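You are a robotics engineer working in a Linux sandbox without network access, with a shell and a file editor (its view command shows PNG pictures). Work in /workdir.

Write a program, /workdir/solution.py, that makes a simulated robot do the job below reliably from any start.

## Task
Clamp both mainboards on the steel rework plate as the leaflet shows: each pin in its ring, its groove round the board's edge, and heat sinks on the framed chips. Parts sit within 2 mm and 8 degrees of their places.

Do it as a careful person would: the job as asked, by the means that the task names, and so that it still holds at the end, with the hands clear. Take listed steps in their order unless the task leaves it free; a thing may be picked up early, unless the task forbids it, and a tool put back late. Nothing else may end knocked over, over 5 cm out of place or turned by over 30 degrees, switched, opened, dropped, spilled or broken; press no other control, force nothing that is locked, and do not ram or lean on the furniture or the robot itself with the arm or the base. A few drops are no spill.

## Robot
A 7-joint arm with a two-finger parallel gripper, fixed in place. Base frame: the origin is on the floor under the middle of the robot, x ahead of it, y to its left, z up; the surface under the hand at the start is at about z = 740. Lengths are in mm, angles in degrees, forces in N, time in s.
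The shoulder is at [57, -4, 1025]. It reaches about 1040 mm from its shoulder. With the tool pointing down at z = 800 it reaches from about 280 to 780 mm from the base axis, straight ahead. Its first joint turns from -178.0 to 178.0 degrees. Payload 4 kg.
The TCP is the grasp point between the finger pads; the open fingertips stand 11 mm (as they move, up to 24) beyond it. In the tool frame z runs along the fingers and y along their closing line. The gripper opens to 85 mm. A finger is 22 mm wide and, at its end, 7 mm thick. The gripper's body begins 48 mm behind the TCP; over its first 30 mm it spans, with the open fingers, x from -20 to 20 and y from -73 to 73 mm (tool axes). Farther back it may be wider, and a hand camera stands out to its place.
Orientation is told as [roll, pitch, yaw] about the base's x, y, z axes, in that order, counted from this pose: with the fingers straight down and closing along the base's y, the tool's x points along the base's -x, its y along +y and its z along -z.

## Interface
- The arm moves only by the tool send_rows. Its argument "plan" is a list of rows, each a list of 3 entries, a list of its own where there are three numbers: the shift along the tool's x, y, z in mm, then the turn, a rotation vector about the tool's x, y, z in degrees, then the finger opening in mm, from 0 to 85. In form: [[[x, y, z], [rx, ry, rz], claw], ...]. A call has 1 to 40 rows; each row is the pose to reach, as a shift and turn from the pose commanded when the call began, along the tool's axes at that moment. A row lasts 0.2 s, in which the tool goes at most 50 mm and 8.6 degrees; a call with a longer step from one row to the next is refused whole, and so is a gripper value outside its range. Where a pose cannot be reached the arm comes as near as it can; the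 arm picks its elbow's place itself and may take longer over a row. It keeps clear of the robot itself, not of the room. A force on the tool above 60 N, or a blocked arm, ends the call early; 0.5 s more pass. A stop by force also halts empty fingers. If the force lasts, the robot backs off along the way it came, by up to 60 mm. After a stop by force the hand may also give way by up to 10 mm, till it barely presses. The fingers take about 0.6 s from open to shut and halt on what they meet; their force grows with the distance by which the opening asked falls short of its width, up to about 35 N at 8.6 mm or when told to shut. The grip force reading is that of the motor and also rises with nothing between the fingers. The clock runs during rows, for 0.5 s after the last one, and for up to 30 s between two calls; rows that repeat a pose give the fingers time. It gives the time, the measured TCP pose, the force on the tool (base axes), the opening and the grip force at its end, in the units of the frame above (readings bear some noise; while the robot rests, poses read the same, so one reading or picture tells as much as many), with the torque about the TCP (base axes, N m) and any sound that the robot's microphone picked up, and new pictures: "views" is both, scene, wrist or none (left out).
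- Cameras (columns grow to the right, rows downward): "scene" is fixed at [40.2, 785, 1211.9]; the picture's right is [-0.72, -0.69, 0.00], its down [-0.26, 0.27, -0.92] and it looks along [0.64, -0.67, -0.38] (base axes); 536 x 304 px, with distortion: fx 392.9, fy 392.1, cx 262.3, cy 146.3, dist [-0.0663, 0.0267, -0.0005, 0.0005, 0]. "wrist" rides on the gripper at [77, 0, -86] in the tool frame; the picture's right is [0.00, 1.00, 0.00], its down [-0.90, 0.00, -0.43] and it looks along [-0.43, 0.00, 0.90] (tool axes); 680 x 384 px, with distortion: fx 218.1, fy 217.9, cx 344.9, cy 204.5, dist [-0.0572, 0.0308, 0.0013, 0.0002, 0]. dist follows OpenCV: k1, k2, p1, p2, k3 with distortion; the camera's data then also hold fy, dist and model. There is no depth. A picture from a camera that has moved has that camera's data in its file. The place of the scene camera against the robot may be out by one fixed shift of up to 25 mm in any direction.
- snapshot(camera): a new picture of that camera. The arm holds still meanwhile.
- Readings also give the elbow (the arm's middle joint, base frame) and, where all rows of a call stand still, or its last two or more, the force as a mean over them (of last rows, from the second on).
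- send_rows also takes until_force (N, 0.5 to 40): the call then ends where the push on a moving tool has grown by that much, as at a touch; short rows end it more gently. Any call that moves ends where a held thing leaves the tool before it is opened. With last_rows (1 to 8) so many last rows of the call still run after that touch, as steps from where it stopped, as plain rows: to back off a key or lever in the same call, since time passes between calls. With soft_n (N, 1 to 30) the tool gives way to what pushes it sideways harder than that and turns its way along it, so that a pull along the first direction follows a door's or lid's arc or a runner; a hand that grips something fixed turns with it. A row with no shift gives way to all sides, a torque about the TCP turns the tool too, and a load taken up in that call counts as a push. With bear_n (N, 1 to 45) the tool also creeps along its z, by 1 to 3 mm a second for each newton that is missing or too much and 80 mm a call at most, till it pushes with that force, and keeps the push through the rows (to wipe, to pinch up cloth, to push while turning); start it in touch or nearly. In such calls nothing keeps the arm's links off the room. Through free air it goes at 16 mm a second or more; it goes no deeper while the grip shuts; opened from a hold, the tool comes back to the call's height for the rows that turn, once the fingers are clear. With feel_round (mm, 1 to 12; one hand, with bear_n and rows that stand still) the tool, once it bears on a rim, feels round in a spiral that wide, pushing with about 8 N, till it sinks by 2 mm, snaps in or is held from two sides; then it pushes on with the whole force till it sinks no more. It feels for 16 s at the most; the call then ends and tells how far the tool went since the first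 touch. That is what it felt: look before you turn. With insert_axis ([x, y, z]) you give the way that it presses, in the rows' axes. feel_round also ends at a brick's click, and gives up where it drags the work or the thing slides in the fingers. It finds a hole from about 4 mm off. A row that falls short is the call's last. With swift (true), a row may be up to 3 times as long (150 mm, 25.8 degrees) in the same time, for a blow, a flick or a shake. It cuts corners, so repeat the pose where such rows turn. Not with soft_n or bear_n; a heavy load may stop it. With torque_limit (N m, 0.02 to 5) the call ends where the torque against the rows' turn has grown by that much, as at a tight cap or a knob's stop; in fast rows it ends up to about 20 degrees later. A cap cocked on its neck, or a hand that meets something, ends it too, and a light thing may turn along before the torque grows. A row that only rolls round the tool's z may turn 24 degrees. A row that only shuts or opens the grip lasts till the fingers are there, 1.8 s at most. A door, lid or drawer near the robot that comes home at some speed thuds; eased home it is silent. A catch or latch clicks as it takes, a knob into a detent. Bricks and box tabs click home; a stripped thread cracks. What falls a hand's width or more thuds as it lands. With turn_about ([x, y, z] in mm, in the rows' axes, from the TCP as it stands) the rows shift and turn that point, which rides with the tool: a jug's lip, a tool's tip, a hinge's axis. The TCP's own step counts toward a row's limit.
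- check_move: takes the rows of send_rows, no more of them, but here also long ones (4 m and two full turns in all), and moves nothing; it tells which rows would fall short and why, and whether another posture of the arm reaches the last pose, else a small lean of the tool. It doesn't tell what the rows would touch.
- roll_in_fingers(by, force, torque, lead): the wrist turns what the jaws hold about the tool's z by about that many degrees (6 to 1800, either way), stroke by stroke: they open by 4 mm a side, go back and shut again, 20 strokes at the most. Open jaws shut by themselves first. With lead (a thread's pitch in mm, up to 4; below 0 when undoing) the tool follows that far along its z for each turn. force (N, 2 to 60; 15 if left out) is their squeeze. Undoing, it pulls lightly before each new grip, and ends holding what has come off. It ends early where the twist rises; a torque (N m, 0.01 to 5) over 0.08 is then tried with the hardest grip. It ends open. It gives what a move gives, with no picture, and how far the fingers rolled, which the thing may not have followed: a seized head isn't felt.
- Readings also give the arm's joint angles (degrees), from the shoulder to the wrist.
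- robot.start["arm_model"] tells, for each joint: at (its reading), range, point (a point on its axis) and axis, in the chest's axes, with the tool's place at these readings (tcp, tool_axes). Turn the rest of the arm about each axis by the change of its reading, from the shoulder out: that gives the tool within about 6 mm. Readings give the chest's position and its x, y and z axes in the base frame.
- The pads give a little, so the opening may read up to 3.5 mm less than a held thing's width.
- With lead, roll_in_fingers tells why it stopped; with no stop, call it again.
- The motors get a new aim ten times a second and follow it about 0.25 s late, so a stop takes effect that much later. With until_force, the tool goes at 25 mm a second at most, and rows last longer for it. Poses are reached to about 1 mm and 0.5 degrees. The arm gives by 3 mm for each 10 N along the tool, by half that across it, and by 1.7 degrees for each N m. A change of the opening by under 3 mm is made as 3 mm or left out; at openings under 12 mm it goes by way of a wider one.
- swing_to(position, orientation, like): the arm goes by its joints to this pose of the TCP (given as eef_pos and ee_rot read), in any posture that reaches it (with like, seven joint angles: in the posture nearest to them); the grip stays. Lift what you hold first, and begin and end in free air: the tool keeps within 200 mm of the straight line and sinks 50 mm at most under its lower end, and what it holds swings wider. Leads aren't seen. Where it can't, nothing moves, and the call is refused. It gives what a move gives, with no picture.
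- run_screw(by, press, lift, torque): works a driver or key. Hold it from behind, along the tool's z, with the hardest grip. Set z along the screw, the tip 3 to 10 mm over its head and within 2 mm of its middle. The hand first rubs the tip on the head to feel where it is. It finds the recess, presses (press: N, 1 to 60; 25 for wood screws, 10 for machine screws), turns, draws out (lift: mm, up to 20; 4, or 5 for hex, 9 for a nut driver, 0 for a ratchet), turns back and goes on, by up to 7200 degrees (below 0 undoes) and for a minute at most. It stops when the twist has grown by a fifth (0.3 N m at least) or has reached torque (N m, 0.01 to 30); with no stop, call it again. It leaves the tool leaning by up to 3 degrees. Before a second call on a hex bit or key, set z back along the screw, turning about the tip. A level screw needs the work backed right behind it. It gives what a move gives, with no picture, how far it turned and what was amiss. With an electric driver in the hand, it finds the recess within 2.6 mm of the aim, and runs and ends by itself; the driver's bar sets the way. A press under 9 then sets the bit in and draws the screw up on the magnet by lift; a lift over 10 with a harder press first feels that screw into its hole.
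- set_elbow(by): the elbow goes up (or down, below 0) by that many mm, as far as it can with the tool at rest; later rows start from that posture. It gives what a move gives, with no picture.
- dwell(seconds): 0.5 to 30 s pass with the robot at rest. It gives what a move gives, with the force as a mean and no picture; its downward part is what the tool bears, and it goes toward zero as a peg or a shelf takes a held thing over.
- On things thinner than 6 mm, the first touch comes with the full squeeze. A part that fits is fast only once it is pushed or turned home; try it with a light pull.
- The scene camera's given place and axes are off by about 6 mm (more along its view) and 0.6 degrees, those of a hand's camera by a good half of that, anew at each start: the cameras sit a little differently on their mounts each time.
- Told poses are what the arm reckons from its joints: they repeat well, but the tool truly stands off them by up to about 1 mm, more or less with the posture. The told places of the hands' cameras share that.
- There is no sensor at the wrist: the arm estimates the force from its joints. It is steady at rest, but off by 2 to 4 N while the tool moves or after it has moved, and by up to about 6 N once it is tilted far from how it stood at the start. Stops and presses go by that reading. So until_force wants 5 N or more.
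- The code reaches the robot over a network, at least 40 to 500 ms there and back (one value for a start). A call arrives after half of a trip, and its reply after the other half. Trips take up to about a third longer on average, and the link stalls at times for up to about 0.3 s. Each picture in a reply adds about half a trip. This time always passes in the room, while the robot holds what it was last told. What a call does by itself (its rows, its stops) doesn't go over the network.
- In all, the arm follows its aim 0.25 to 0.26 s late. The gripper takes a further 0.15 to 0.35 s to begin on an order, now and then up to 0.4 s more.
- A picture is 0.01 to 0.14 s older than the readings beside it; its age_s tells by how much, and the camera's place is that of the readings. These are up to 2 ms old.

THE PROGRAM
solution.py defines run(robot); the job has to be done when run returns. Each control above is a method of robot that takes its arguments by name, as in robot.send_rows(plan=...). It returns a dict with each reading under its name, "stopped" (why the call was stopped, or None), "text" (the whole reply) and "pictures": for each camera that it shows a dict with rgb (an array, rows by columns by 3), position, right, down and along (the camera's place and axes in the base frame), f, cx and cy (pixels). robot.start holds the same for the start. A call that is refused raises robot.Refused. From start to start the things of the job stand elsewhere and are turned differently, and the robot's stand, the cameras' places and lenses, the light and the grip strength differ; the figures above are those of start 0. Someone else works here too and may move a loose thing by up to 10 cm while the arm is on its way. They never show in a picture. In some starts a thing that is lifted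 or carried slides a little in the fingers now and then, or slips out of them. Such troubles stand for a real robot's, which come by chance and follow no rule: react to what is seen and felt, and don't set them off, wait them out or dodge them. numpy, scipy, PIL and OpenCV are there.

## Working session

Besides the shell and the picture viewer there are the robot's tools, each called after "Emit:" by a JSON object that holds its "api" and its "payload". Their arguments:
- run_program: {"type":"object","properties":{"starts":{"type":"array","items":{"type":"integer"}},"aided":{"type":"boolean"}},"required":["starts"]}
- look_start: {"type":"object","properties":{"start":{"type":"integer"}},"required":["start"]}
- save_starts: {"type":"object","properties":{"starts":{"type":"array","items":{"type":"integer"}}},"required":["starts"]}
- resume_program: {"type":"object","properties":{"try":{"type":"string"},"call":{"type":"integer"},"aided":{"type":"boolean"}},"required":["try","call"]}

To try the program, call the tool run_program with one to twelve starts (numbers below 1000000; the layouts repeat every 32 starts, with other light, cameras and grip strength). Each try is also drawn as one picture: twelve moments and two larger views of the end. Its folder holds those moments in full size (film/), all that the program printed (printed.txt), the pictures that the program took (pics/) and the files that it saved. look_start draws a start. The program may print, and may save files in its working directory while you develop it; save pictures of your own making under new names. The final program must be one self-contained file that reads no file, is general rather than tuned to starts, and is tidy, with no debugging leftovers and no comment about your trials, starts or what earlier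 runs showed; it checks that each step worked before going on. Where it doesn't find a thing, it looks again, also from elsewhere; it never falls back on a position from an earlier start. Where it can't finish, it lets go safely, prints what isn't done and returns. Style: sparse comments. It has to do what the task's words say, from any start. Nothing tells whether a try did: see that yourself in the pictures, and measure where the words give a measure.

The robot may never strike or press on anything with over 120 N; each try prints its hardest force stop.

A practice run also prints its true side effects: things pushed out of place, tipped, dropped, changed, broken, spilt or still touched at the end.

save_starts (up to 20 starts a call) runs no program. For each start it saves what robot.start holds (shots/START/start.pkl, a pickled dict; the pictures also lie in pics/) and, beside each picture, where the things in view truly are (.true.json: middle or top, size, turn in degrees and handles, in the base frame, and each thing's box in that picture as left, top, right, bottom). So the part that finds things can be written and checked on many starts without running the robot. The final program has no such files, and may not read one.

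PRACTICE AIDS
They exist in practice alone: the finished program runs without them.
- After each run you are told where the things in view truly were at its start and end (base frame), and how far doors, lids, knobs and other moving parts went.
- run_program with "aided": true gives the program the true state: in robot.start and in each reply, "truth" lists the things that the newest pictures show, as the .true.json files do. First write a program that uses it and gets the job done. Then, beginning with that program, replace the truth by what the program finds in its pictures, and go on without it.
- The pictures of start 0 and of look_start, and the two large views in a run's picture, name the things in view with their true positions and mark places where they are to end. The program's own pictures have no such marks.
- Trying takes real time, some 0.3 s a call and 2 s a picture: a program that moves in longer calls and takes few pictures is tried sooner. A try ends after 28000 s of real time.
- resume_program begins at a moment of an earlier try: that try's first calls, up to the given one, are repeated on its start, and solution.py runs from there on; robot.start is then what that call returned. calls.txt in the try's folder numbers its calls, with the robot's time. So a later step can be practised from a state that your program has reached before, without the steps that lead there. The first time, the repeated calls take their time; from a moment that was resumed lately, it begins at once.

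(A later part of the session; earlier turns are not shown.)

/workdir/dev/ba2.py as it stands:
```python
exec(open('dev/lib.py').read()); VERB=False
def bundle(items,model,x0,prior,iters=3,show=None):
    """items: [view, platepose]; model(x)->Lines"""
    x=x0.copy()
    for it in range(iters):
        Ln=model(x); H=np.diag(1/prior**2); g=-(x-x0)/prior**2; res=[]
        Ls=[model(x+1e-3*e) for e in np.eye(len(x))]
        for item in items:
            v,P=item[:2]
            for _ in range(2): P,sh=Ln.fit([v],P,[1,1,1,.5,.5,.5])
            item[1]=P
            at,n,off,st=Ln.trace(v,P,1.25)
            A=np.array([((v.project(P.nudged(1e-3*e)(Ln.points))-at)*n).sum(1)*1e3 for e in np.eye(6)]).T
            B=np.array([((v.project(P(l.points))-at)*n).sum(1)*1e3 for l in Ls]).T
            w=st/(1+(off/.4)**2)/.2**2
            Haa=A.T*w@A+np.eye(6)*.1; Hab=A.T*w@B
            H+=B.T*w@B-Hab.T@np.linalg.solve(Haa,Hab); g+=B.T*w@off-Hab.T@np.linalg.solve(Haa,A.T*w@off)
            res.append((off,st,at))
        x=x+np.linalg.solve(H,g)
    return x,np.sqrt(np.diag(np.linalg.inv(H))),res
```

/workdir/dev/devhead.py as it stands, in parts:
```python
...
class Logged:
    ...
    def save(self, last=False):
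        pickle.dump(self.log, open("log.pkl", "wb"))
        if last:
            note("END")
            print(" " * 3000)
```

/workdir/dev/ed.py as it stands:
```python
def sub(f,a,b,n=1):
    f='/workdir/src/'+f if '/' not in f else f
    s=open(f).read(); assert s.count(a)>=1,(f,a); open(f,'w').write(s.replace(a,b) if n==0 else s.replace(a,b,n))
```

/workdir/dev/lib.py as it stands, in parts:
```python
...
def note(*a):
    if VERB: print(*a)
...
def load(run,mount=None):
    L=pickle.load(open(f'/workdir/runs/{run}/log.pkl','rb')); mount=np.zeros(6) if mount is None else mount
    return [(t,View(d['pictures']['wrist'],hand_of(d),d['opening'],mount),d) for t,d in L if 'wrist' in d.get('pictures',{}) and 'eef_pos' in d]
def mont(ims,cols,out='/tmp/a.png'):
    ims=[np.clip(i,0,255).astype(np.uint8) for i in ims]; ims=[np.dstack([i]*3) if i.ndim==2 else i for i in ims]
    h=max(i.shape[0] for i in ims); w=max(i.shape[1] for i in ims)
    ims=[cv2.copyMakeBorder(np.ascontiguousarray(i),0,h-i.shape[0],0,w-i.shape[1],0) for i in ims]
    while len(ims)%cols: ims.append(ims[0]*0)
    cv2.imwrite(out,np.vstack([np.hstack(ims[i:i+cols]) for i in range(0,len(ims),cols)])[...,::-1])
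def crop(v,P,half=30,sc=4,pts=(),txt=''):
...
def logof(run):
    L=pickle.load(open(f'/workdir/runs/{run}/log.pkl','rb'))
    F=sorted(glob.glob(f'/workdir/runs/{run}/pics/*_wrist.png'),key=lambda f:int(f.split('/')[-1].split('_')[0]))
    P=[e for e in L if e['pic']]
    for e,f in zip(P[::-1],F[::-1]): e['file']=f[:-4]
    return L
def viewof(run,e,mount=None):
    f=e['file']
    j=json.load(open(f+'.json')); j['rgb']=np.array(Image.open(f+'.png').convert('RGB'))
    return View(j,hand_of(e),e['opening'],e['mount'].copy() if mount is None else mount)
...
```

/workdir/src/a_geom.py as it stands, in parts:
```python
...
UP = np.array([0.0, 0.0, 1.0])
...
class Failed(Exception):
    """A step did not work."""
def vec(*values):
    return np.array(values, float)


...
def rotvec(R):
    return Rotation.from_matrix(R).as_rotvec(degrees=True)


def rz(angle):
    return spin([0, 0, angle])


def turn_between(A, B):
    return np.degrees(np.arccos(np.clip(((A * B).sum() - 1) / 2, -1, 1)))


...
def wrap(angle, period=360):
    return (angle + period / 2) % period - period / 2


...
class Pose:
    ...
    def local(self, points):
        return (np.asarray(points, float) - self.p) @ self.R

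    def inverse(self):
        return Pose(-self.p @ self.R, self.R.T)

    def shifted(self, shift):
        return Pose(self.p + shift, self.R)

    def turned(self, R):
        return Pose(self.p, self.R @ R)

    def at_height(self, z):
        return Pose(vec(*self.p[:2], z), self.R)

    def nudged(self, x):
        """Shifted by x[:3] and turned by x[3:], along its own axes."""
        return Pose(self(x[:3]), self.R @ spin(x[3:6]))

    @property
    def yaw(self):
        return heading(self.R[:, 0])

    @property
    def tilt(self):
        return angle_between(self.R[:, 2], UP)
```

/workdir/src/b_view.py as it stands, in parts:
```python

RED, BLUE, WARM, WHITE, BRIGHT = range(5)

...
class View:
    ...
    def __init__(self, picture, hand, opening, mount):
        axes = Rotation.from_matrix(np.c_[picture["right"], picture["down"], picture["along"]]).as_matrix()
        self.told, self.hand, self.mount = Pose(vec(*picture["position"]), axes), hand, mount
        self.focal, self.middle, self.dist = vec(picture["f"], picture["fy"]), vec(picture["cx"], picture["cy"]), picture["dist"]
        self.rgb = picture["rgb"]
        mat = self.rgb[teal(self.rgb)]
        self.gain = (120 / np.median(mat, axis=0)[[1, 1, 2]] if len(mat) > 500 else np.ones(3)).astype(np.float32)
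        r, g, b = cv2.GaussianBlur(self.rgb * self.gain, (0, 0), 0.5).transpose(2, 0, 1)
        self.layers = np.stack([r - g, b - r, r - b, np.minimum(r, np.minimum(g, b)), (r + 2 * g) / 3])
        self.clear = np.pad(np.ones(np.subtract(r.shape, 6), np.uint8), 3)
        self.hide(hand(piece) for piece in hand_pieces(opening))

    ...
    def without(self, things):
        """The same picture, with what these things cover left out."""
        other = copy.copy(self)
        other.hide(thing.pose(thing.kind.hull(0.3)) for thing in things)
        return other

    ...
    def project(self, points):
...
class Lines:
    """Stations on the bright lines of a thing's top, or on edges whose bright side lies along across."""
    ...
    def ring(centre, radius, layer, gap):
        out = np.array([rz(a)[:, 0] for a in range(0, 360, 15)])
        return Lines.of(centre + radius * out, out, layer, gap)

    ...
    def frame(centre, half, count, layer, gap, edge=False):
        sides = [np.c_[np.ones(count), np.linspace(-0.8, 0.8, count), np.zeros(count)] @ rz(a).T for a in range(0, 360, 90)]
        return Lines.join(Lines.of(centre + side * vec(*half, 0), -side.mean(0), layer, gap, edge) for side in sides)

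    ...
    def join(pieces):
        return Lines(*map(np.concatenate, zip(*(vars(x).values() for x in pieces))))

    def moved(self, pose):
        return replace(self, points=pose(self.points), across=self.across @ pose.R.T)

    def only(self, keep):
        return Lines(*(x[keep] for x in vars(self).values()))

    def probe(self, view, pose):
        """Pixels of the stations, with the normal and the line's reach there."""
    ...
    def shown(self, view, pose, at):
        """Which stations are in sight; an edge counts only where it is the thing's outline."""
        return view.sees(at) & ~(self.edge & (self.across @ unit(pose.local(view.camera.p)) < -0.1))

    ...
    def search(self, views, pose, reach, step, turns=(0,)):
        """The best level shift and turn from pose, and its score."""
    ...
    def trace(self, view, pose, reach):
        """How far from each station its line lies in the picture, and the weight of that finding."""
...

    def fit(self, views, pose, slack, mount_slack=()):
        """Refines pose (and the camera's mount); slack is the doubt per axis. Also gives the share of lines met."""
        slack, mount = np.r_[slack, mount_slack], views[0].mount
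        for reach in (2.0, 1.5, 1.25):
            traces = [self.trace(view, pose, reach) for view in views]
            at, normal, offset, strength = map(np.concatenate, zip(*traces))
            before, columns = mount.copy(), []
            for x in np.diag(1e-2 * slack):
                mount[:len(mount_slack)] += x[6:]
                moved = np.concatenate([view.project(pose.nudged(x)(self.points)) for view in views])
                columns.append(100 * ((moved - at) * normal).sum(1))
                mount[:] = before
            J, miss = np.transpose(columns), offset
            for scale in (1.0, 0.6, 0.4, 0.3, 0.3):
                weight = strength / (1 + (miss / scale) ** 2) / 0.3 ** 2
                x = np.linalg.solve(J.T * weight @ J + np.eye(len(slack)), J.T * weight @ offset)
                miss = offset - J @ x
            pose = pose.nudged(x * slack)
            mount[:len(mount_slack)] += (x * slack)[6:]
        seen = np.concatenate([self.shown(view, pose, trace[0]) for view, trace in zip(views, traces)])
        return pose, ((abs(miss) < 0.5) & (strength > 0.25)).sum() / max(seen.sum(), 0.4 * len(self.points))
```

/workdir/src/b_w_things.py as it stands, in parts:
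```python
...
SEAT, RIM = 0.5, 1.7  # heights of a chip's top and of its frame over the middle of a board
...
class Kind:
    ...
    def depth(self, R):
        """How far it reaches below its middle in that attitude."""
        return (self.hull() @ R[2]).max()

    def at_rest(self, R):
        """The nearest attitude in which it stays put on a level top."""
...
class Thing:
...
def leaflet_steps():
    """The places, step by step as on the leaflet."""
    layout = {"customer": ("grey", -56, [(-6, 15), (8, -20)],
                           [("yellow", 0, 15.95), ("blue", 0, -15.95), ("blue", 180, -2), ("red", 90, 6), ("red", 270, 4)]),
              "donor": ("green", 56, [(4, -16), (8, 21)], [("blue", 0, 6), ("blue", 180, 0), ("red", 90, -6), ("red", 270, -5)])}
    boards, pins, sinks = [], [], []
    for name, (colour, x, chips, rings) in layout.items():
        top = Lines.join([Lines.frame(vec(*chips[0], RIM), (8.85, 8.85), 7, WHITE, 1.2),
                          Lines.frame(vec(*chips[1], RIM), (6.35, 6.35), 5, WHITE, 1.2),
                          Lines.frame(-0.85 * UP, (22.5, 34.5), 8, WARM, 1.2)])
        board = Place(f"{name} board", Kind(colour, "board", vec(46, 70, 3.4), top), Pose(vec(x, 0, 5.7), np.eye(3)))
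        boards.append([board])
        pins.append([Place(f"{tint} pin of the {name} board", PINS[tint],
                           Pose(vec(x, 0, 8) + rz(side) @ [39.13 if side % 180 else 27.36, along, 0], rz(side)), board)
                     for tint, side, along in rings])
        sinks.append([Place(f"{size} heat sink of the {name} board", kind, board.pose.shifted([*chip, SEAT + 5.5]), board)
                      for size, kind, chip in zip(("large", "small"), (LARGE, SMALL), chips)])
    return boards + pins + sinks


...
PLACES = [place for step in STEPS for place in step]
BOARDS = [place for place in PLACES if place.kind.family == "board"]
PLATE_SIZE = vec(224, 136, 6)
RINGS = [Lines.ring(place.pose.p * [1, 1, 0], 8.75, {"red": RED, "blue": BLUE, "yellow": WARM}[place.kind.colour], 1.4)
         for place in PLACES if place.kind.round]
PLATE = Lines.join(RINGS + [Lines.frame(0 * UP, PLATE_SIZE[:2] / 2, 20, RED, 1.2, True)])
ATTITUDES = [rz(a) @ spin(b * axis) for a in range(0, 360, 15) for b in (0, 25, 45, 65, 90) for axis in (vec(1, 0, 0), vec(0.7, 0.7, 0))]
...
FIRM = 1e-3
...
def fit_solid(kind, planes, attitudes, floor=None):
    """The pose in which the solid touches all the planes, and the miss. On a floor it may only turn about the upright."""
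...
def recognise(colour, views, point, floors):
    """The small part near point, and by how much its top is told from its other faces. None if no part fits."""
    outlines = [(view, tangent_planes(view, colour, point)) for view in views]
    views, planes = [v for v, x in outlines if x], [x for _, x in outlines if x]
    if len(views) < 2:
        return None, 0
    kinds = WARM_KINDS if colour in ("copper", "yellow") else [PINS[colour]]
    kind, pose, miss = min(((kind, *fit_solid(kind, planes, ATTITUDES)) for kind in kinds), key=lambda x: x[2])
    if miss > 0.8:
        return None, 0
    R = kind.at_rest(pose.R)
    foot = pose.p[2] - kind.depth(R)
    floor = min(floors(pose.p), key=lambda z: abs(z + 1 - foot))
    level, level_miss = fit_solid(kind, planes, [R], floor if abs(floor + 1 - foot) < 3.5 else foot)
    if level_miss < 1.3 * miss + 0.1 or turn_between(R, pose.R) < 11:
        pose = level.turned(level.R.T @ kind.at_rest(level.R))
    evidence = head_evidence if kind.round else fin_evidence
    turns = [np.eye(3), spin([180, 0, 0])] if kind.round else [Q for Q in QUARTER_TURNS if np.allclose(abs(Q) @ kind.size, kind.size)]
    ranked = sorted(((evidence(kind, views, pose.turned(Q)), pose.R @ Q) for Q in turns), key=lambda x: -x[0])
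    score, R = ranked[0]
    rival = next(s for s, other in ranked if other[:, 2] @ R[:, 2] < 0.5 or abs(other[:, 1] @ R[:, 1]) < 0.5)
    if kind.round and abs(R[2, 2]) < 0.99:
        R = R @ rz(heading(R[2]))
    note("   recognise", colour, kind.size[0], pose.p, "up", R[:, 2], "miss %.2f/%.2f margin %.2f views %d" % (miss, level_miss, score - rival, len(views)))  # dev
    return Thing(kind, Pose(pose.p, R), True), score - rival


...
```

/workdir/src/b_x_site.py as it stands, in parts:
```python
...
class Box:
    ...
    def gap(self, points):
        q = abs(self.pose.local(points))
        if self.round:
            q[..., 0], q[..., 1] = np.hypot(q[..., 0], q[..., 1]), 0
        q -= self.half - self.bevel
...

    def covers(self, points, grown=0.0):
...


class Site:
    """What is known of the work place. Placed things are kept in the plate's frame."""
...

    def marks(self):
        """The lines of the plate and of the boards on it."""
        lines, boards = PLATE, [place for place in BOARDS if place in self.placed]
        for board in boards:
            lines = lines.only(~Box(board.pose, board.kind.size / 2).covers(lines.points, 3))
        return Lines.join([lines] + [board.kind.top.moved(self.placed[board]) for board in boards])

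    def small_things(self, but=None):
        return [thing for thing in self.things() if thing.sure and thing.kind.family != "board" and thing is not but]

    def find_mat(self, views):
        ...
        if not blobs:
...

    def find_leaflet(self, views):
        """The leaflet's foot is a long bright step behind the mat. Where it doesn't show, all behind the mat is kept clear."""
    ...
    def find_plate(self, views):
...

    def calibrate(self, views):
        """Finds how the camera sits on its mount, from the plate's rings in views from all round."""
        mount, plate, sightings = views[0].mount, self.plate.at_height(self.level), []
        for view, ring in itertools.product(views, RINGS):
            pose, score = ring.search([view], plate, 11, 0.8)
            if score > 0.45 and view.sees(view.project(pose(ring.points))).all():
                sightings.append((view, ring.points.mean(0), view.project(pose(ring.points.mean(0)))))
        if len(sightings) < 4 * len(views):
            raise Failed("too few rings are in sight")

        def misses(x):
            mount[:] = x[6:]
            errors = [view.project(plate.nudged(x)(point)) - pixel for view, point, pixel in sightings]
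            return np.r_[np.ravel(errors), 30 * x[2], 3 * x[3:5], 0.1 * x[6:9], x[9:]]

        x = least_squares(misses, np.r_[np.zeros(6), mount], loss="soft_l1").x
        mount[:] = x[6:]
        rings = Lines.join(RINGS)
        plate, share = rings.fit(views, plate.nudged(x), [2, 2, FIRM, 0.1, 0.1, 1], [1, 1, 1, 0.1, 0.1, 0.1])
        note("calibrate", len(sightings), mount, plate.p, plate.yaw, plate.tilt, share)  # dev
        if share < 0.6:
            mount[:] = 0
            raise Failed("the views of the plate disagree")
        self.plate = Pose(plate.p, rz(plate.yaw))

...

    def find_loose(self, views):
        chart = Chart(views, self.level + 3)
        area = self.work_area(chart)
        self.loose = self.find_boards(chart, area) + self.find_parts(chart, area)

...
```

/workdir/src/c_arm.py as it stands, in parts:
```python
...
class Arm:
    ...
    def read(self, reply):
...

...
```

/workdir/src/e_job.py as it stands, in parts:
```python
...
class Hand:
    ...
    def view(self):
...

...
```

```bash
cd /workdir && python3 - <<'E'
exec(open('dev/ed.py').read())
sub('b_view.py','RED, BLUE, WARM, WHITE, BRIGHT = range(5)','RED, BLUE, WARM, WHITE, BRIGHT, TAN = range(6)')
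sub('b_view.py','(r + 2 * g) / 3])','(r + 2 * g) / 3, r])')
E
cat > /tmp/m.py <<'E'
exec(open('dev/ba2.py').read())
run='010_start16'; L={e['call']:e for e in logof(run)}
chips=[[(-6, 15), (8, -20)],[(4, -16), (8, 21)]]
rings=Lines.join(RINGS)
for b in BOARDS: rings=rings.only(~Box(b.pose,b.kind.size/2).covers(rings.points,3.5))
def model(x):
    out=[rings,Lines.frame(0*UP,x[24:26],20,RED,1.2,True)]
    for i,b in enumerate(BOARDS):
        P=b.pose.nudged([x[3*i],x[3*i+1],0,0,0,x[3*i+2]])
        out.append(Lines.join([Lines.frame(vec(*(chips[i][0]+x[6+4*i:8+4*i]),x[14]),(x[15],x[15]),7,WHITE,1.2),Lines.frame(vec(*(chips[i][1]+x[8+4*i:10+4*i]),x[16]),(x[17],x[17]),5,WHITE,1.2),Lines.frame(x[18]*UP,x[19:21],12,TAN,1.2)]).moved(P))
    return Lines.join(out)
x0=np.r_[np.zeros(14),1.7,8.85,1.7,6.35,-.3,22.7,34.7,0,0,0,112.8,68.45]
cs=[e['call'] for e in L.values() if e['pic'] and 70<=e['call']<=77]+[82,84]
items=[[viewof(run,L[c]),Pose(*L[c]['plate'])] for c in cs if c not in(70,75,76,77)]
for it in items: it[1]=model(x0).search([it[0]],it[1],3,.5)[0]
x,sd,res=bundle(items,model,x0,np.r_[np.full(6,1),np.full(8,.3),np.full(12,1)],5)
print(x[:6],x[6:14],x[14:21],x[24:]);print(sd)
n=len(rings.points)
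for off,st,at in res:
    k=st>.25; print([ '%d/%d %.2f'%(k[a:b].sum(),b-a,off[a:b][k[a:b]].std()) for a,b in ((0,n),(n,n+80),(n+80,n+128),(n+128,n+176),(n+176,n+224),(n+224,n+272))])
ims=[]
for (v,P),(off,st,at) in list(zip(items,res))[:4]:
    ims.append(crop(v,P(BOARDS[1].pose.p),110,4,[at[st>.25]]))
mont(ims,2)
E
python3 /tmp/m.py
```

```text
[-0.01 -0.39 -0.13  0.06 -0.35 -0.  ] [-0.18  0.07 -0.02 -0.18  0.   -0.14  0.08  0.13] [ 1.56  8.92  1.52  6.39 -0.5  22.64 34.73] [112.58  68.33]
[0.03 0.03 0.07 0.02 0.01 0.03 0.05 0.04 0.05 0.04 0.02 0.02 0.02 0.02 0.03 0.01 0.03 0.01 0.03 0.01 0.01 1.   1.   1.   0.04 0.02]
['93/117 0.18', '26/80 0.16', '31/48 0.16', '30/48 0.13', '48/48 0.16', '48/48 0.19']
['98/117 0.16', '20/80 0.11', '32/48 0.15', '30/48 0.22', '48/48 0.17', '48/48 0.16']
['97/117 0.19', '33/80 0.11', '28/48 0.23', '21/48 0.16', '45/48 0.15', '48/48 0.18']
['101/117 0.19', '32/80 0.13', '33/48 0.19', '21/48 0.25', '48/48 0.12', '48/48 0.17']
['96/117 0.18', '39/80 0.18', '17/48 0.43', '11/48 0.48', '48/48 0.20', '47/48 0.32']
['74/117 0.16', '37/80 0.16', '18/48 0.21', '2/48 0.00', '48/48 0.22', '48/48 0.20']
```

View /tmp/a.png

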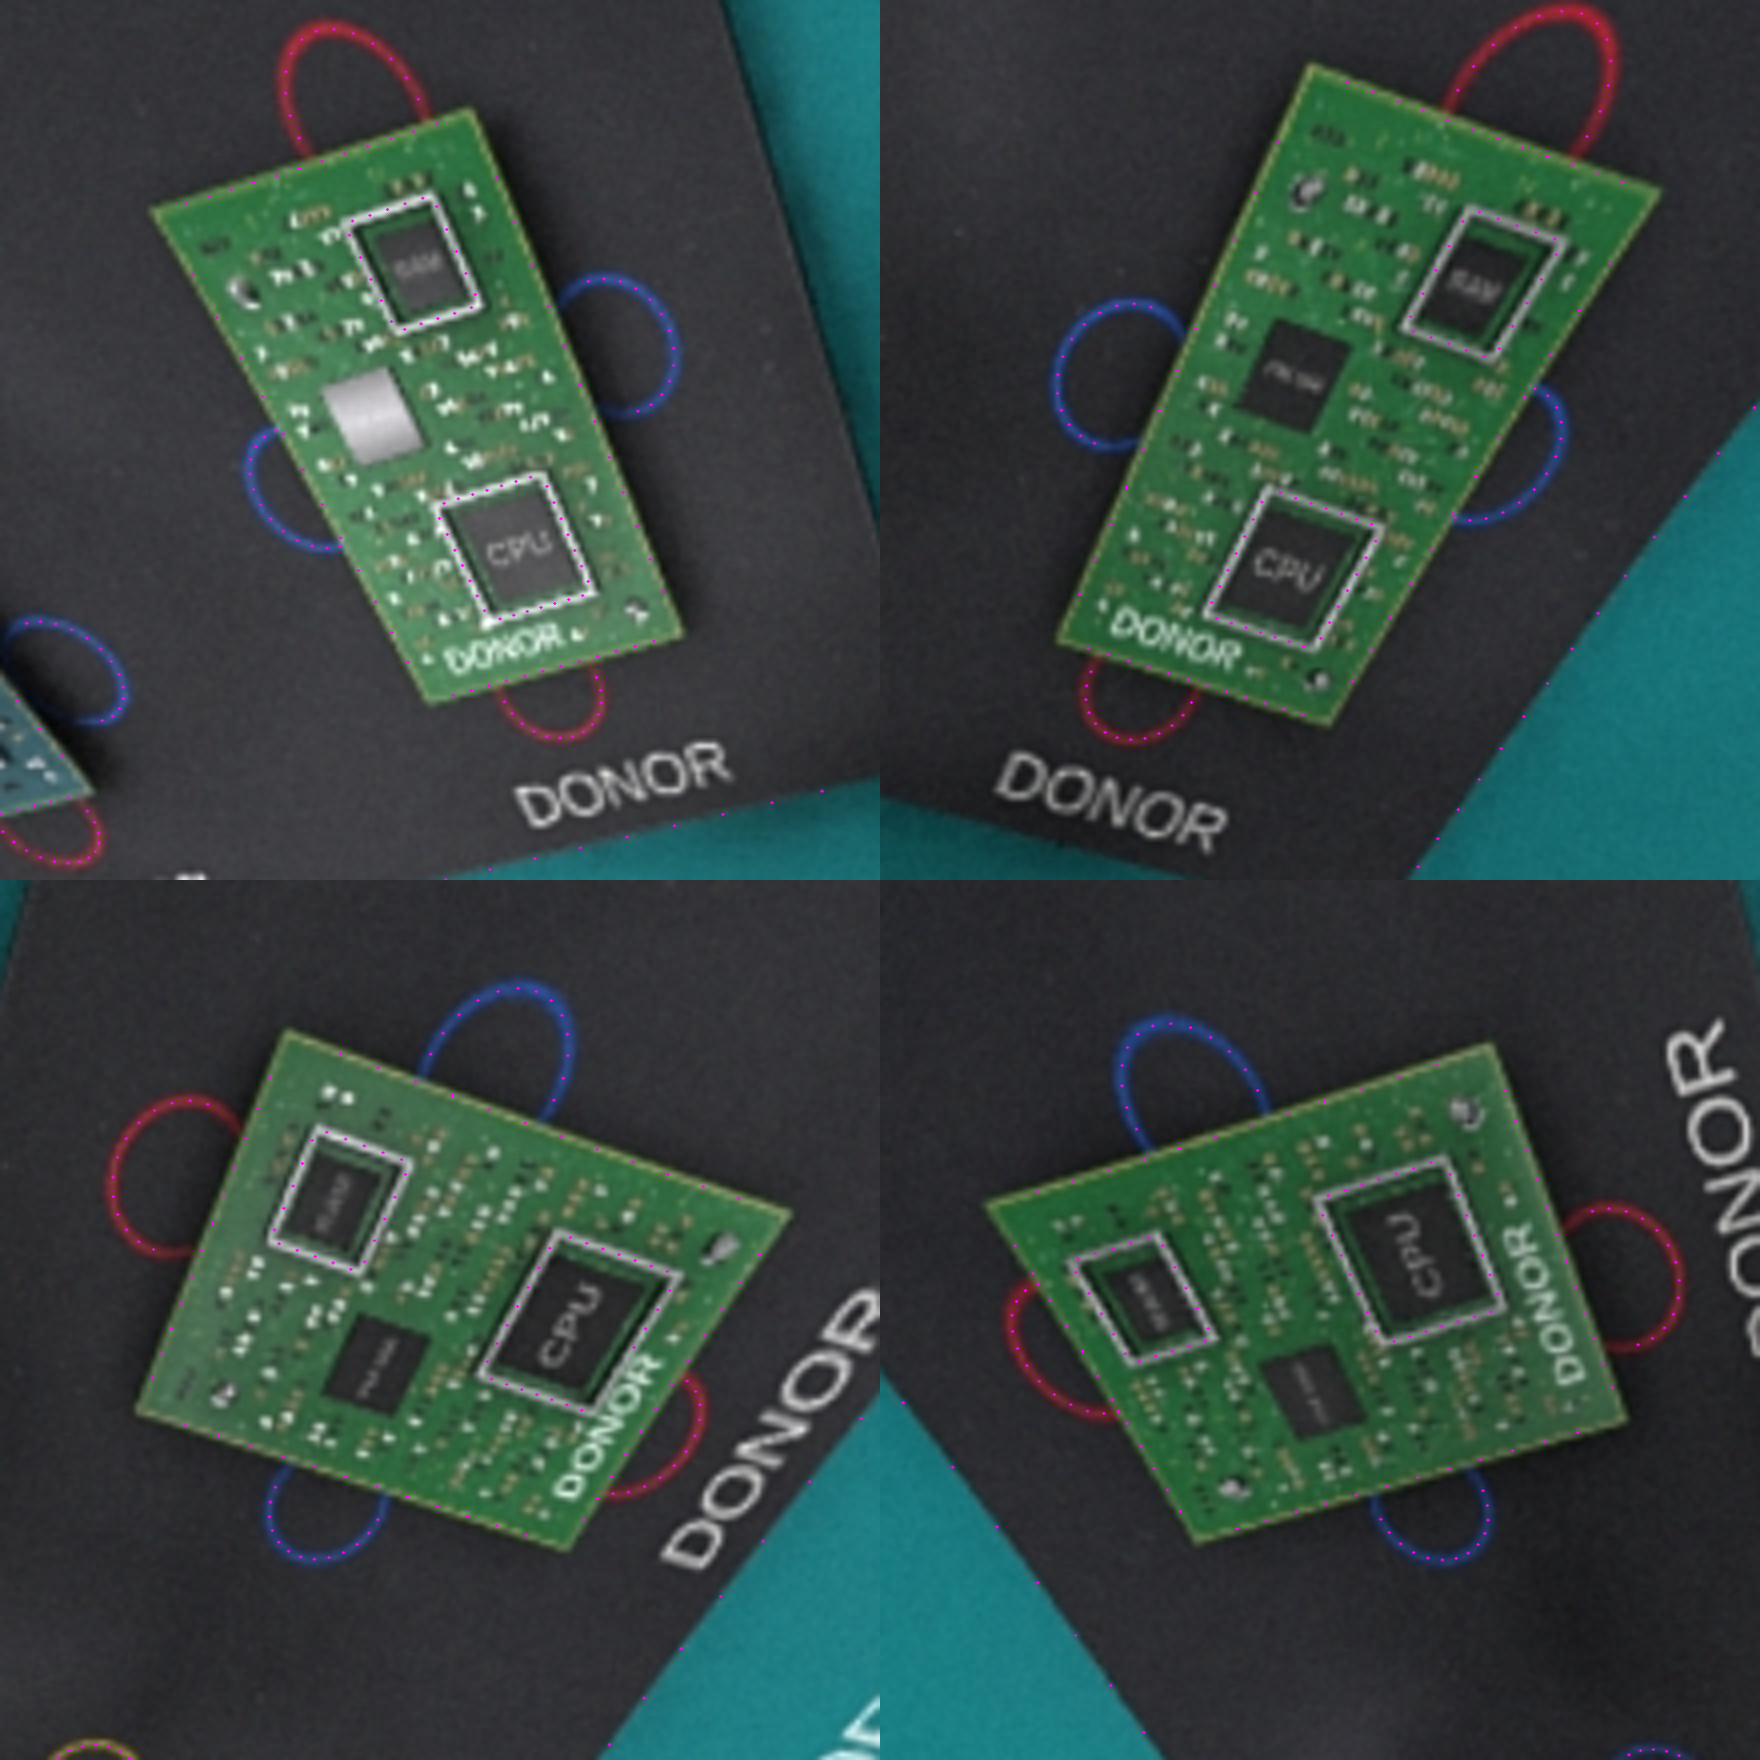

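```bash
cd /workdir && python3 - <<'E'
exec(open('dev/ed.py').read())
s=open('src/b_view.py').read()
i=s.index('    def fit(self, views')
s=s[:i]+'''    def fit(self, views, guess, slack):
        """Refines a pose; slack is the doubt per axis. Also gives the share of the lines in sight that are met."""
        slack, x = vec(*slack), np.zeros(6)
        for reach in (2.0, 1.5, 1.25):
            pose = guess.nudged(x * slack)
            traces = [self.trace(view, pose, reach) for view in views]
            at, normal, offset, strength = map(np.concatenate, zip(*traces))
            moved = [np.concatenate([view.project(pose.nudged(step)(self.points)) for view in views]) for step in np.diag(slack / 100)]
            J, miss = 100 * ((moved - at) * normal).sum(2).T, offset
            for scale in (1.0, 0.6, 0.4, 0.3, 0.3):
                weight = strength / (1 + (miss / scale) ** 2) / 0.3 ** 2
                change = np.linalg.solve(J.T * weight @ J + np.eye(6), J.T * weight @ offset - x)
                miss = offset - J @ change
            x += change
        seen = np.concatenate([self.shown(view, pose, trace[0]) for view, trace in zip(views, traces)])
        return guess.nudged(x * slack), ((abs(miss) < 0.5) & (strength > 0.25)).sum() / max(seen.sum(), 0.3 * len(self.points))
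'''
open('src/b_view.py','w').write(s)
sub('b_view.py','''    @property
    def camera(self):''','''    def moved(self, pose):
        other = copy.copy(self)
        other.told = pose @ self.told
        return other

    @property
    def camera(self):''')
sub('a_geom.py','''    def nudged(self, x):''','''    def levelled(self):
        return Pose(self.p, rz(self.yaw))

    def nudged(self, x):''')
sub('b_w_things.py','''Lines.frame(vec(*chips[0], RIM), (8.85, 8.85), 7, WHITE, 1.2),
                          Lines.frame(vec(*chips[1], RIM), (6.35, 6.35), 5, WHITE, 1.2),
                          Lines.frame(-0.85 * UP, (22.5, 34.5), 8, WARM, 1.2)])''','''Lines.frame(vec(*chips[0], 1.55), (8.9, 8.9), 7, WHITE, 1.2),
                          Lines.frame(vec(*chips[1], 1.55), (6.4, 6.4), 5, WHITE, 1.2),
                          Lines.frame(-0.5 * UP, (22.65, 34.7), 12, TAN, 1.2)])''')
sub('b_w_things.py','PLATE = Lines.join(RINGS + [Lines.frame(0 * UP, PLATE_SIZE[:2] / 2, 20, RED, 1.2, True)])','PLATE = Lines.join(RINGS + [Lines.frame(0 * UP, (112.65, 68.4), 16, RED, 1.2, True)])')
sub('b_w_things.py','''    level, level_miss = fit_solid(kind, planes, [R], floor if abs(floor + 1 - foot) < 3.5 else foot)
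    if level_miss < 1.3 * miss + 0.1 or turn_between(R, pose.R) < 11:
        pose = level.turned(level.R.T @ kind.at_rest(level.R))
''','''    floor = floor if abs(floor + 1 - foot) < 3.5 else foot
    level, level_miss = fit_solid(kind, planes, [R], floor)
    if level_miss < 1.3 * miss + 0.1 or turn_between(R, pose.R) < 11:
        pose = Pose(level.p, kind.at_rest(level.R)).at_height(floor + kind.depth(R))
''')
s=open('src/b_x_site.py').read()
i=s.index('    def calibrate('); j=s.index('    def find_loose(')
s=s[:i]+'''    def sight_plate(self, view):
        """The plate's pose as this view alone has it, before the camera is calibrated; None if too few rings show."""
        found = [(ring.points.mean(0), *ring.search([view], self.plate, 11, 0.8)) for ring in RINGS]
        found = [(point, view.project(pose(point))) for point, pose, score in found if score > 0.45]
        if len(found) < 5:
            return None
        points, pixels = map(np.array, zip(*found))
        x = least_squares(lambda x: np.r_[np.ravel(view.project(self.plate.nudged(x)(points)) - pixels), 0.1 * x[:3], x[3:]], np.zeros(6), loss="soft_l1").x
        pose, share = Lines.join(RINGS).fit([view], self.plate.nudged(x), [2, 2, 2, 1, 1, 1])
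        return pose if share > 0.6 else None

    def calibrate(self, views):
        """Finds how the camera sits on its mount, so that views from all round agree on the plate."""
        mount, plate = views[0].mount, self.plate.at_height(self.level)
        sights = [(view, pose.inverse() @ view.camera) for view in views if (pose := self.sight_plate(view))]
        if len(sights) < 4:
            raise Failed("too few of the plate's rings are in sight")

        def misses(x):
            poses = [plate.nudged(x[:6] * [1, 1, 0, 1, 1, 1]).inverse() @ view.told.nudged(x[6:]) @ camera.inverse() for view, camera in sights]
            return np.r_[np.ravel([np.r_[pose.p / 0.3, rotvec(pose.R) / 0.06] for pose in poses]), x[2:5] / 0.15, x[6:9] / 5, x[9:] / 0.5]

        x = least_squares(misses, np.r_[np.zeros(6), mount]).x
        mount[:], self.plate = x[6:], plate.nudged(x[:6]).levelled()
        note("calibrate", len(sights), mount, self.plate.p, self.plate.yaw, x[3:5], "rms", np.sqrt((misses(x)[:-9].reshape(-1, 6) ** 2).mean(0)) * np.repeat([0.3, 0.06], 3))  # dev

    def track_plate(self, views, held=()):
        """Follows small moves of the plate; gives its pose as these views have it."""
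        views, marks = [view.without(held) for view in views], self.marks()
        guess = marks.search(views, self.plate, 4.2, 0.6, (-1, 0, 1))[0]
        pose, share = marks.fit(views, guess, [2, 2, 0.7, 0.12, 0.12, 1])
        note("   plate moved", self.plate.local(pose.p), rotvec(self.plate.R.T @ pose.R), "share %.2f" % share)  # dev
        if share < 0.3:
            raise Failed("the plate is not where it was")
        self.plate = pose.levelled().at_height(self.level)
        return pose

'''+s[j:]
i=s.index('    def marks('); j=s.index('    def small_things(')
s=s[:i]+'''    def marks(self):
        """The lines of the plate and of what is on it, less those that are covered."""
        lines = PLATE
        for place in filter(self.placed.get, PLACES):
            pose, kind = self.placed[place], place.kind
            covered = Box(pose, kind.size / 2 + [0, 0, 50], kind.round).gap(lines.points) < (2 if kind.family == "sink" else 3.5)
            lines = Lines.join([lines.only(~covered), kind.top.moved(pose)])
        return lines

'''+s[j:]
open('src/b_x_site.py','w').write(s)
E
cat > /tmp/m.py <<'E'
exec(open('dev/lib.py').read())
cal=pickle.load(open('dev/cal.pkl','rb'))
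for s in (4,27,28):
    V=load(f'008_start{s}'); S=Site(); sv=[v for t,v,d in V if t=='survey']; VERB=False
    S.find_mat(sv); S.find_leaflet(sv); S.find_plate(sv); pv=[v for t,v,d in V if t=='plate']; VERB=True; S.calibrate(pv); print(cal[s][0])
run='010_start16'; L={e['call']:e for e in logof(run)}
mount=np.zeros(6); S=Site(); S.level=L[20]['level']; S.plate=Pose(*L[20]['plate'])
S.calibrate([viewof(run,L[c],mount) for c in range(6,11)]); P0=S.plate; np.save('/tmp/mount.npy',mount)
VERB=False
for c,e in L.items():
    if e['pic'] and 10<c<140:
        v=viewof(run,e,mount); S.plate=P0
        if np.linalg.norm((v.hand.p-P0.p)[:2])>170: continue
        S.placed={PLACES[i]:(PLACES[i].pose.shifted([0,-.35,0])) for i in e['placed']}
        held=[Thing(next(p.kind for p in PLACES if p.kind.colour==e['held'][0]),v.hand@Pose(*e['held'][2:]))] if e['held'] else []
        try: P=S.track_plate([v],held)
        except Failed: print(c,'fail'); continue
        under=P.local(v.hand.p)*[1,1,0]
        out=''
        if held:
            k=held[0].kind; p=k.top.search([v],held[0].pose,4,.4)[0]; p,sh=k.top.fit([v],p,[1,1,FIRM,FIRM,FIRM,FIRM] if k.round else [2,2,2,3,3,2]); o=v.hand.inverse()@p
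            out='held %s %s %.2f'%(o.p,rotvec(p.R.T@v.hand.R@e['held'][3]) if k.round else rotvec(rz(90)@p.R),sh)
        print(c,'yaw %4.0f'%wrap(v.hand.yaw-180),P(under)-P0(under),rotvec(P.R@P0.R.T),out)
E
python3 /tmp/m.py
```

```text
calibrate 4 [ 0.43 -0.71 -0.91 -0.48  0.36  0.17] [566.62  54.03 752.  ] -89.35804447422868 [0.09 0.  ] rms [0.03 0.05 0.16 0.06 0.05 0.02]
[ 0.74 -1.44 -0.68 -0.69  0.26  0.17]
calibrate 4 [ 4.09 -0.8   3.02  0.14  0.11 -0.11] [575.81 115.28 752.  ] -89.66460124377075 [0.03 0.12] rms [0.11 0.13 0.24 0.05 0.05 0.01]
[ 3.96 -1.21  3.32  0.02  0.05  0.27]
calibrate 4 [-3.08 -0.13 -1.43 -0.36  0.17  0.15] [578.11 102.82 752.  ] -89.79872854825709 [-0.01  0.14] rms [0.22 0.16 0.24 0.05 0.02 0.02]
[-3.73 -0.44 -0.97 -0.45  0.45 -0.07]
calibrate 5 [ 1.44  0.96 -6.14 -0.21 -0.23  0.17] [575.28  65.77 751.77] -90.0115875325977 [-0.02 -0.04] rms [0.25 0.37 0.24 0.05 0.06 0.03]
11 yaw -173 [-0.46  0.1   0.31] [-0.04  0.04 -0.03] 
13 yaw -173 [-0.1  -0.04  0.67] [-0.06  0.03 -0.01] 
15 yaw -144 [-0.76 -1.14  0.66] [-0.01  0.02 -0.03] 
16 yaw -144 [-1.55 -1.04  0.46] [ 0.02  0.   -0.06] 
17 yaw -174 [-0.58 -0.66  0.62] [-0.08  0.02 -0.  ] 
22 yaw  180 [-0.15 -0.38  0.37] [-0.09 -0.02  0.01] held [-0.76 -1.25 17.03] [-0.71  1.55  0.06] 0.89
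23 yaw  180 [-0.18 -0.33  0.66] [-0.06 -0.02  0.01] held [-0.71 -0.64 17.04] [-0.63  0.62  0.06] 0.93
24 yaw  180 [-0.19 -0.43  0.4 ] [-0.06 -0.01 -0.02] held [-0.71 -0.74 17.31] [-0.41  0.36  0.05] 0.90
26 yaw  180 [-0.18 -0.43  0.63] [-0.05 -0.    0.  ] held [-0.68 -0.83 17.07] [-0.36  0.38  0.06] 0.89
27 yaw  180 [-0.29 -0.44  0.81] [-0.07 -0.04 -0.01] held [-0.73 -0.65 16.78] [-0.21  0.33  0.03] 0.86
29 yaw  180 [-0.46 -0.35  0.62] [-0.07 -0.   -0.02] held [-0.85 -0.88 16.89] [-0.62 -0.04 -0.03] 0.90
30 yaw -180 [-0.22 -0.48  0.66] [-0.08  0.03  0.01] held [-0.8  -0.8  16.96] [-0.19 -0.16  0.07] 0.87
31 yaw -180 [-0.39 -0.33  0.64] [-0.08  0.01  0.01] held [-0.83 -1.21 17.15] [-0.27  0.09  0.04] 0.87
33 yaw -180 [-0.58 -0.52  0.41] [-0.08 -0.02  0.04] held [-1.02 -0.79 16.99] [-0.34 -0.08  0.09] 0.85
34 yaw -180 [-0.59 -0.39  0.69] [-0.08 -0.01  0.04] held [-0.91 -0.82 16.74] [ 0.08 -0.04  0.15] 0.89
35 yaw -180 [-0.64 -0.53  0.73] [-0.04  0.02  0.02] held [-0.97 -0.66 16.44] [-0.09  0.5   0.04] 0.90
38 yaw  178 [0.07 0.23 0.31] [-0.1   0.02  0.04] 
39 yaw -152 [ 0.27 -1.05  0.42] [-0.06 -0.11  0.09] 
40 yaw  -92 [-0.83 -0.44  0.68] [-0.09 -0.09 -0.03] 
41 yaw  -62 [ 0.15 -0.11  0.69] [ 0.01 -0.04  0.02] 
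44 yaw  164 [-0.52 -1.21  0.42] [-0.08 -0.08  0.08] 
49 yaw -180 [-0.44  0.78  0.64] [-0.12  0.08 -0.04] held [ 0.11 -0.88 17.31] [ 0.07  2.08 -0.08] 0.78
50 yaw -180 [-0.33  0.49  0.67] [-0.1   0.09  0.05] held [ 0.51 -0.67 17.42] [ 0.49  1.67 -0.03] 0.73
51 yaw -180 [-0.33  0.52  0.6 ] [-0.11  0.09  0.05] held [ 0.14 -0.79 17.36] [-0.31  1.18 -0.11] 0.84
53 yaw -180 [-0.5   0.55  0.68] [-0.08  0.09  0.05] held [ 0.31 -0.82 17.13] [ 0.1   1.46 -0.12] 0.88
54 yaw -180 [-0.25  0.7   0.64] [-0.11  0.09  0.07] held [ 0.38 -0.97 17.17] [-0.08  1.07 -0.13] 0.84
56 yaw -180 [-0.37  0.66  0.62] [-0.08  0.05 -0.01] held [ 0.48 -0.87 16.96] [-0.15  0.95 -0.15] 0.87
57 yaw -180 [-0.23  0.88  0.62] [-0.12  0.09  0.02] held [ 0.61 -1.15 17.05] [ 0.07  1.03 -0.27] 0.80
58 yaw -180 [-0.38  0.55  0.77] [-0.1   0.08  0.06] held [ 0.56 -0.82 17.14] [ 0.12  1.51 -0.19] 0.86
59 yaw -180 [-0.32  0.48  0.77] [-0.11  0.08  0.04] held [ 0.6  -0.72 17.  ] [-0.13  1.31 -0.25] 0.84
61 yaw -180 [-0.28  0.54  1.06] [-0.12  0.08  0.08] held [ 0.66 -0.79 16.73] [-0.61  1.07 -0.26] 0.83
62 yaw -180 [-0.53  0.52  0.8 ] [-0.08  0.07  0.05] held [ 0.35 -0.78 16.93] [-0.58  1.03 -0.18] 0.84
64 yaw -180 [-0.61  0.53  0.68] [-0.09  0.12  0.03] held [ 0.34 -0.61 17.09] [-0.95  1.38 -0.23] 0.85
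65 yaw -180 [-0.4   0.67  0.52] [-0.1   0.11  0.03] held [ 0.44 -0.95 17.26] [-0.56  0.91 -0.19] 0.83
66 yaw -180 [-0.61  0.66  0.55] [-0.07  0.04  0.02] held [ 0.6  -0.92 17.27] [-0.21  1.15 -0.19] 0.86
68 yaw -180 [-0.82  0.53  0.88] [-0.07  0.11 -0.01] held [ 0.11 -0.78 16.88] [-0.47  1.32 -0.25] 0.84
71 yaw  166 [0.15 1.16 0.57] [-0.04  0.07 -0.01] 
72 yaw -164 [ 0.24 -0.23  0.39] [-0.06 -0.05  0.  ] 
73 yaw  106 [-0.5   0.2   0.53] [-0.02 -0.03 -0.03] 
74 yaw   76 [0.41 0.27 0.51] [ 0.01  0.02 -0.07] 
75 yaw   59 [-0.12  1.22  0.73] [0.03 0.07 0.04] 
82 yaw   90 [-0.32 -0.08  0.12] [-0.   -0.02 -0.03] held [-1.05 -0.56 24.92] [0. 0. 0.] 0.96
84 yaw   90 [0.42 0.33 0.66] [ 0.03 -0.03 -0.09] held [-1.06 -0.85 24.92] [-0.  0.  0.] 0.92
86 yaw   90 [0.15 0.53 0.77] [ 0.04 -0.15 -0.06] held [-1.87 -0.78 25.99] [-0.  0.  0.] 0.92
88 yaw   90 [0.4  0.49 0.63] [-0.   -0.01 -0.09] held [-0.87 -0.94 24.75] [-0.  0.  0.] 0.88
91 yaw   90 [-0.01  0.76  0.77] [-0.03 -0.06  0.08] 
92 yaw   90 [1.62 0.83 0.41] [-0.08  0.13 -0.43] 
95 yaw   89 [1.28 0.74 1.16] [-0.05  0.2  -0.24] 
99 yaw   90 [0.37 0.75 0.48] [-0.01  0.05 -0.13] held [-1.16 -0.19 25.5 ] [ 0. -0.  0.] 1.00
101 yaw   90 [0.24 0.38 0.85] [ 0.05  0.12 -0.  ] held [-0.23 -0.37 25.51] [-0. -0.  0.] 1.00
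103 yaw   90 [0.2  0.37 0.72] [ 0.02  0.07 -0.02] held [-1.73 -0.53 27.05] [-0. -0. -0.] 1.00
106 yaw   90 [-0.45  0.38  0.49] [-0.01 -0.01 -0.02] 
107 yaw   90 [-0.19 -1.23  1.97] [0.18 0.37 0.37] 
108 yaw   78 [-0.99 -0.08  0.07] [ 0.23  0.08 -0.05] 
109 fail
110 yaw   80 [-1.33  1.1   0.42] [-0.01  0.02  0.1 ] 
114 yaw   90 [-0.03 -0.35  0.25] [0.34 0.17 0.03] held [-1.   -0.72 24.6 ] [-0.  0. -0.] 1.00
116 yaw   90 [ 0.26 -0.28  1.03] [0.37 0.21 0.05] held [-0.61 -0.6  24.6 ] [ 0.  0. -0.] 1.00
118 yaw   90 [ 0.24 -0.06  0.71] [ 0.3   0.29 -0.09] held [-0.86 -0.55 24.67] [ 0.  0. -0.] 1.00
121 yaw   90 [ 0.38 -0.61  1.84] [ 0.07 -0.2  -0.14] 
122 yaw   90 [ 0.03 -0.6   3.09] [ 0.26  0.67 -0.02] 
123 yaw   74 [-0.41  0.38  0.85] [0.03 0.06 0.02] 
124 yaw  134 [-2.27  0.88  0.1 ] [-0.01  0.05  0.07] 
125 fail
129 yaw  180 [-0.75 -0.1   0.37] [-0.1   0.08 -0.08] held [ 0.05 -0.85 24.41] [ 0. -0.  0.] 1.00
131 yaw  180 [ 0.1  -0.04  0.95] [-0.03  0.22 -0.28] held [ 0.08 -0.74 24.41] [-0. -0. -0.] 1.00
133 yaw  180 [-0.08  0.24  1.31] [0.05 0.03 0.04] held [ 0.29 -0.68 24.47] [-0. -0. -0.] 1.00
136 yaw  178 [0.3  0.42 0.24] [0.02 0.1  0.06] 
137 yaw -152 [ 0.11 -0.45  0.83] [-0.05 -0.08  0.14] 
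138 yaw  -92 [-0.62 -0.22  0.89] [ 0.28  0.02 -0.37] 
139 yaw  -62 [-0.05  0.07  1.06] [ 0.38 -0.08  0.03] 
```

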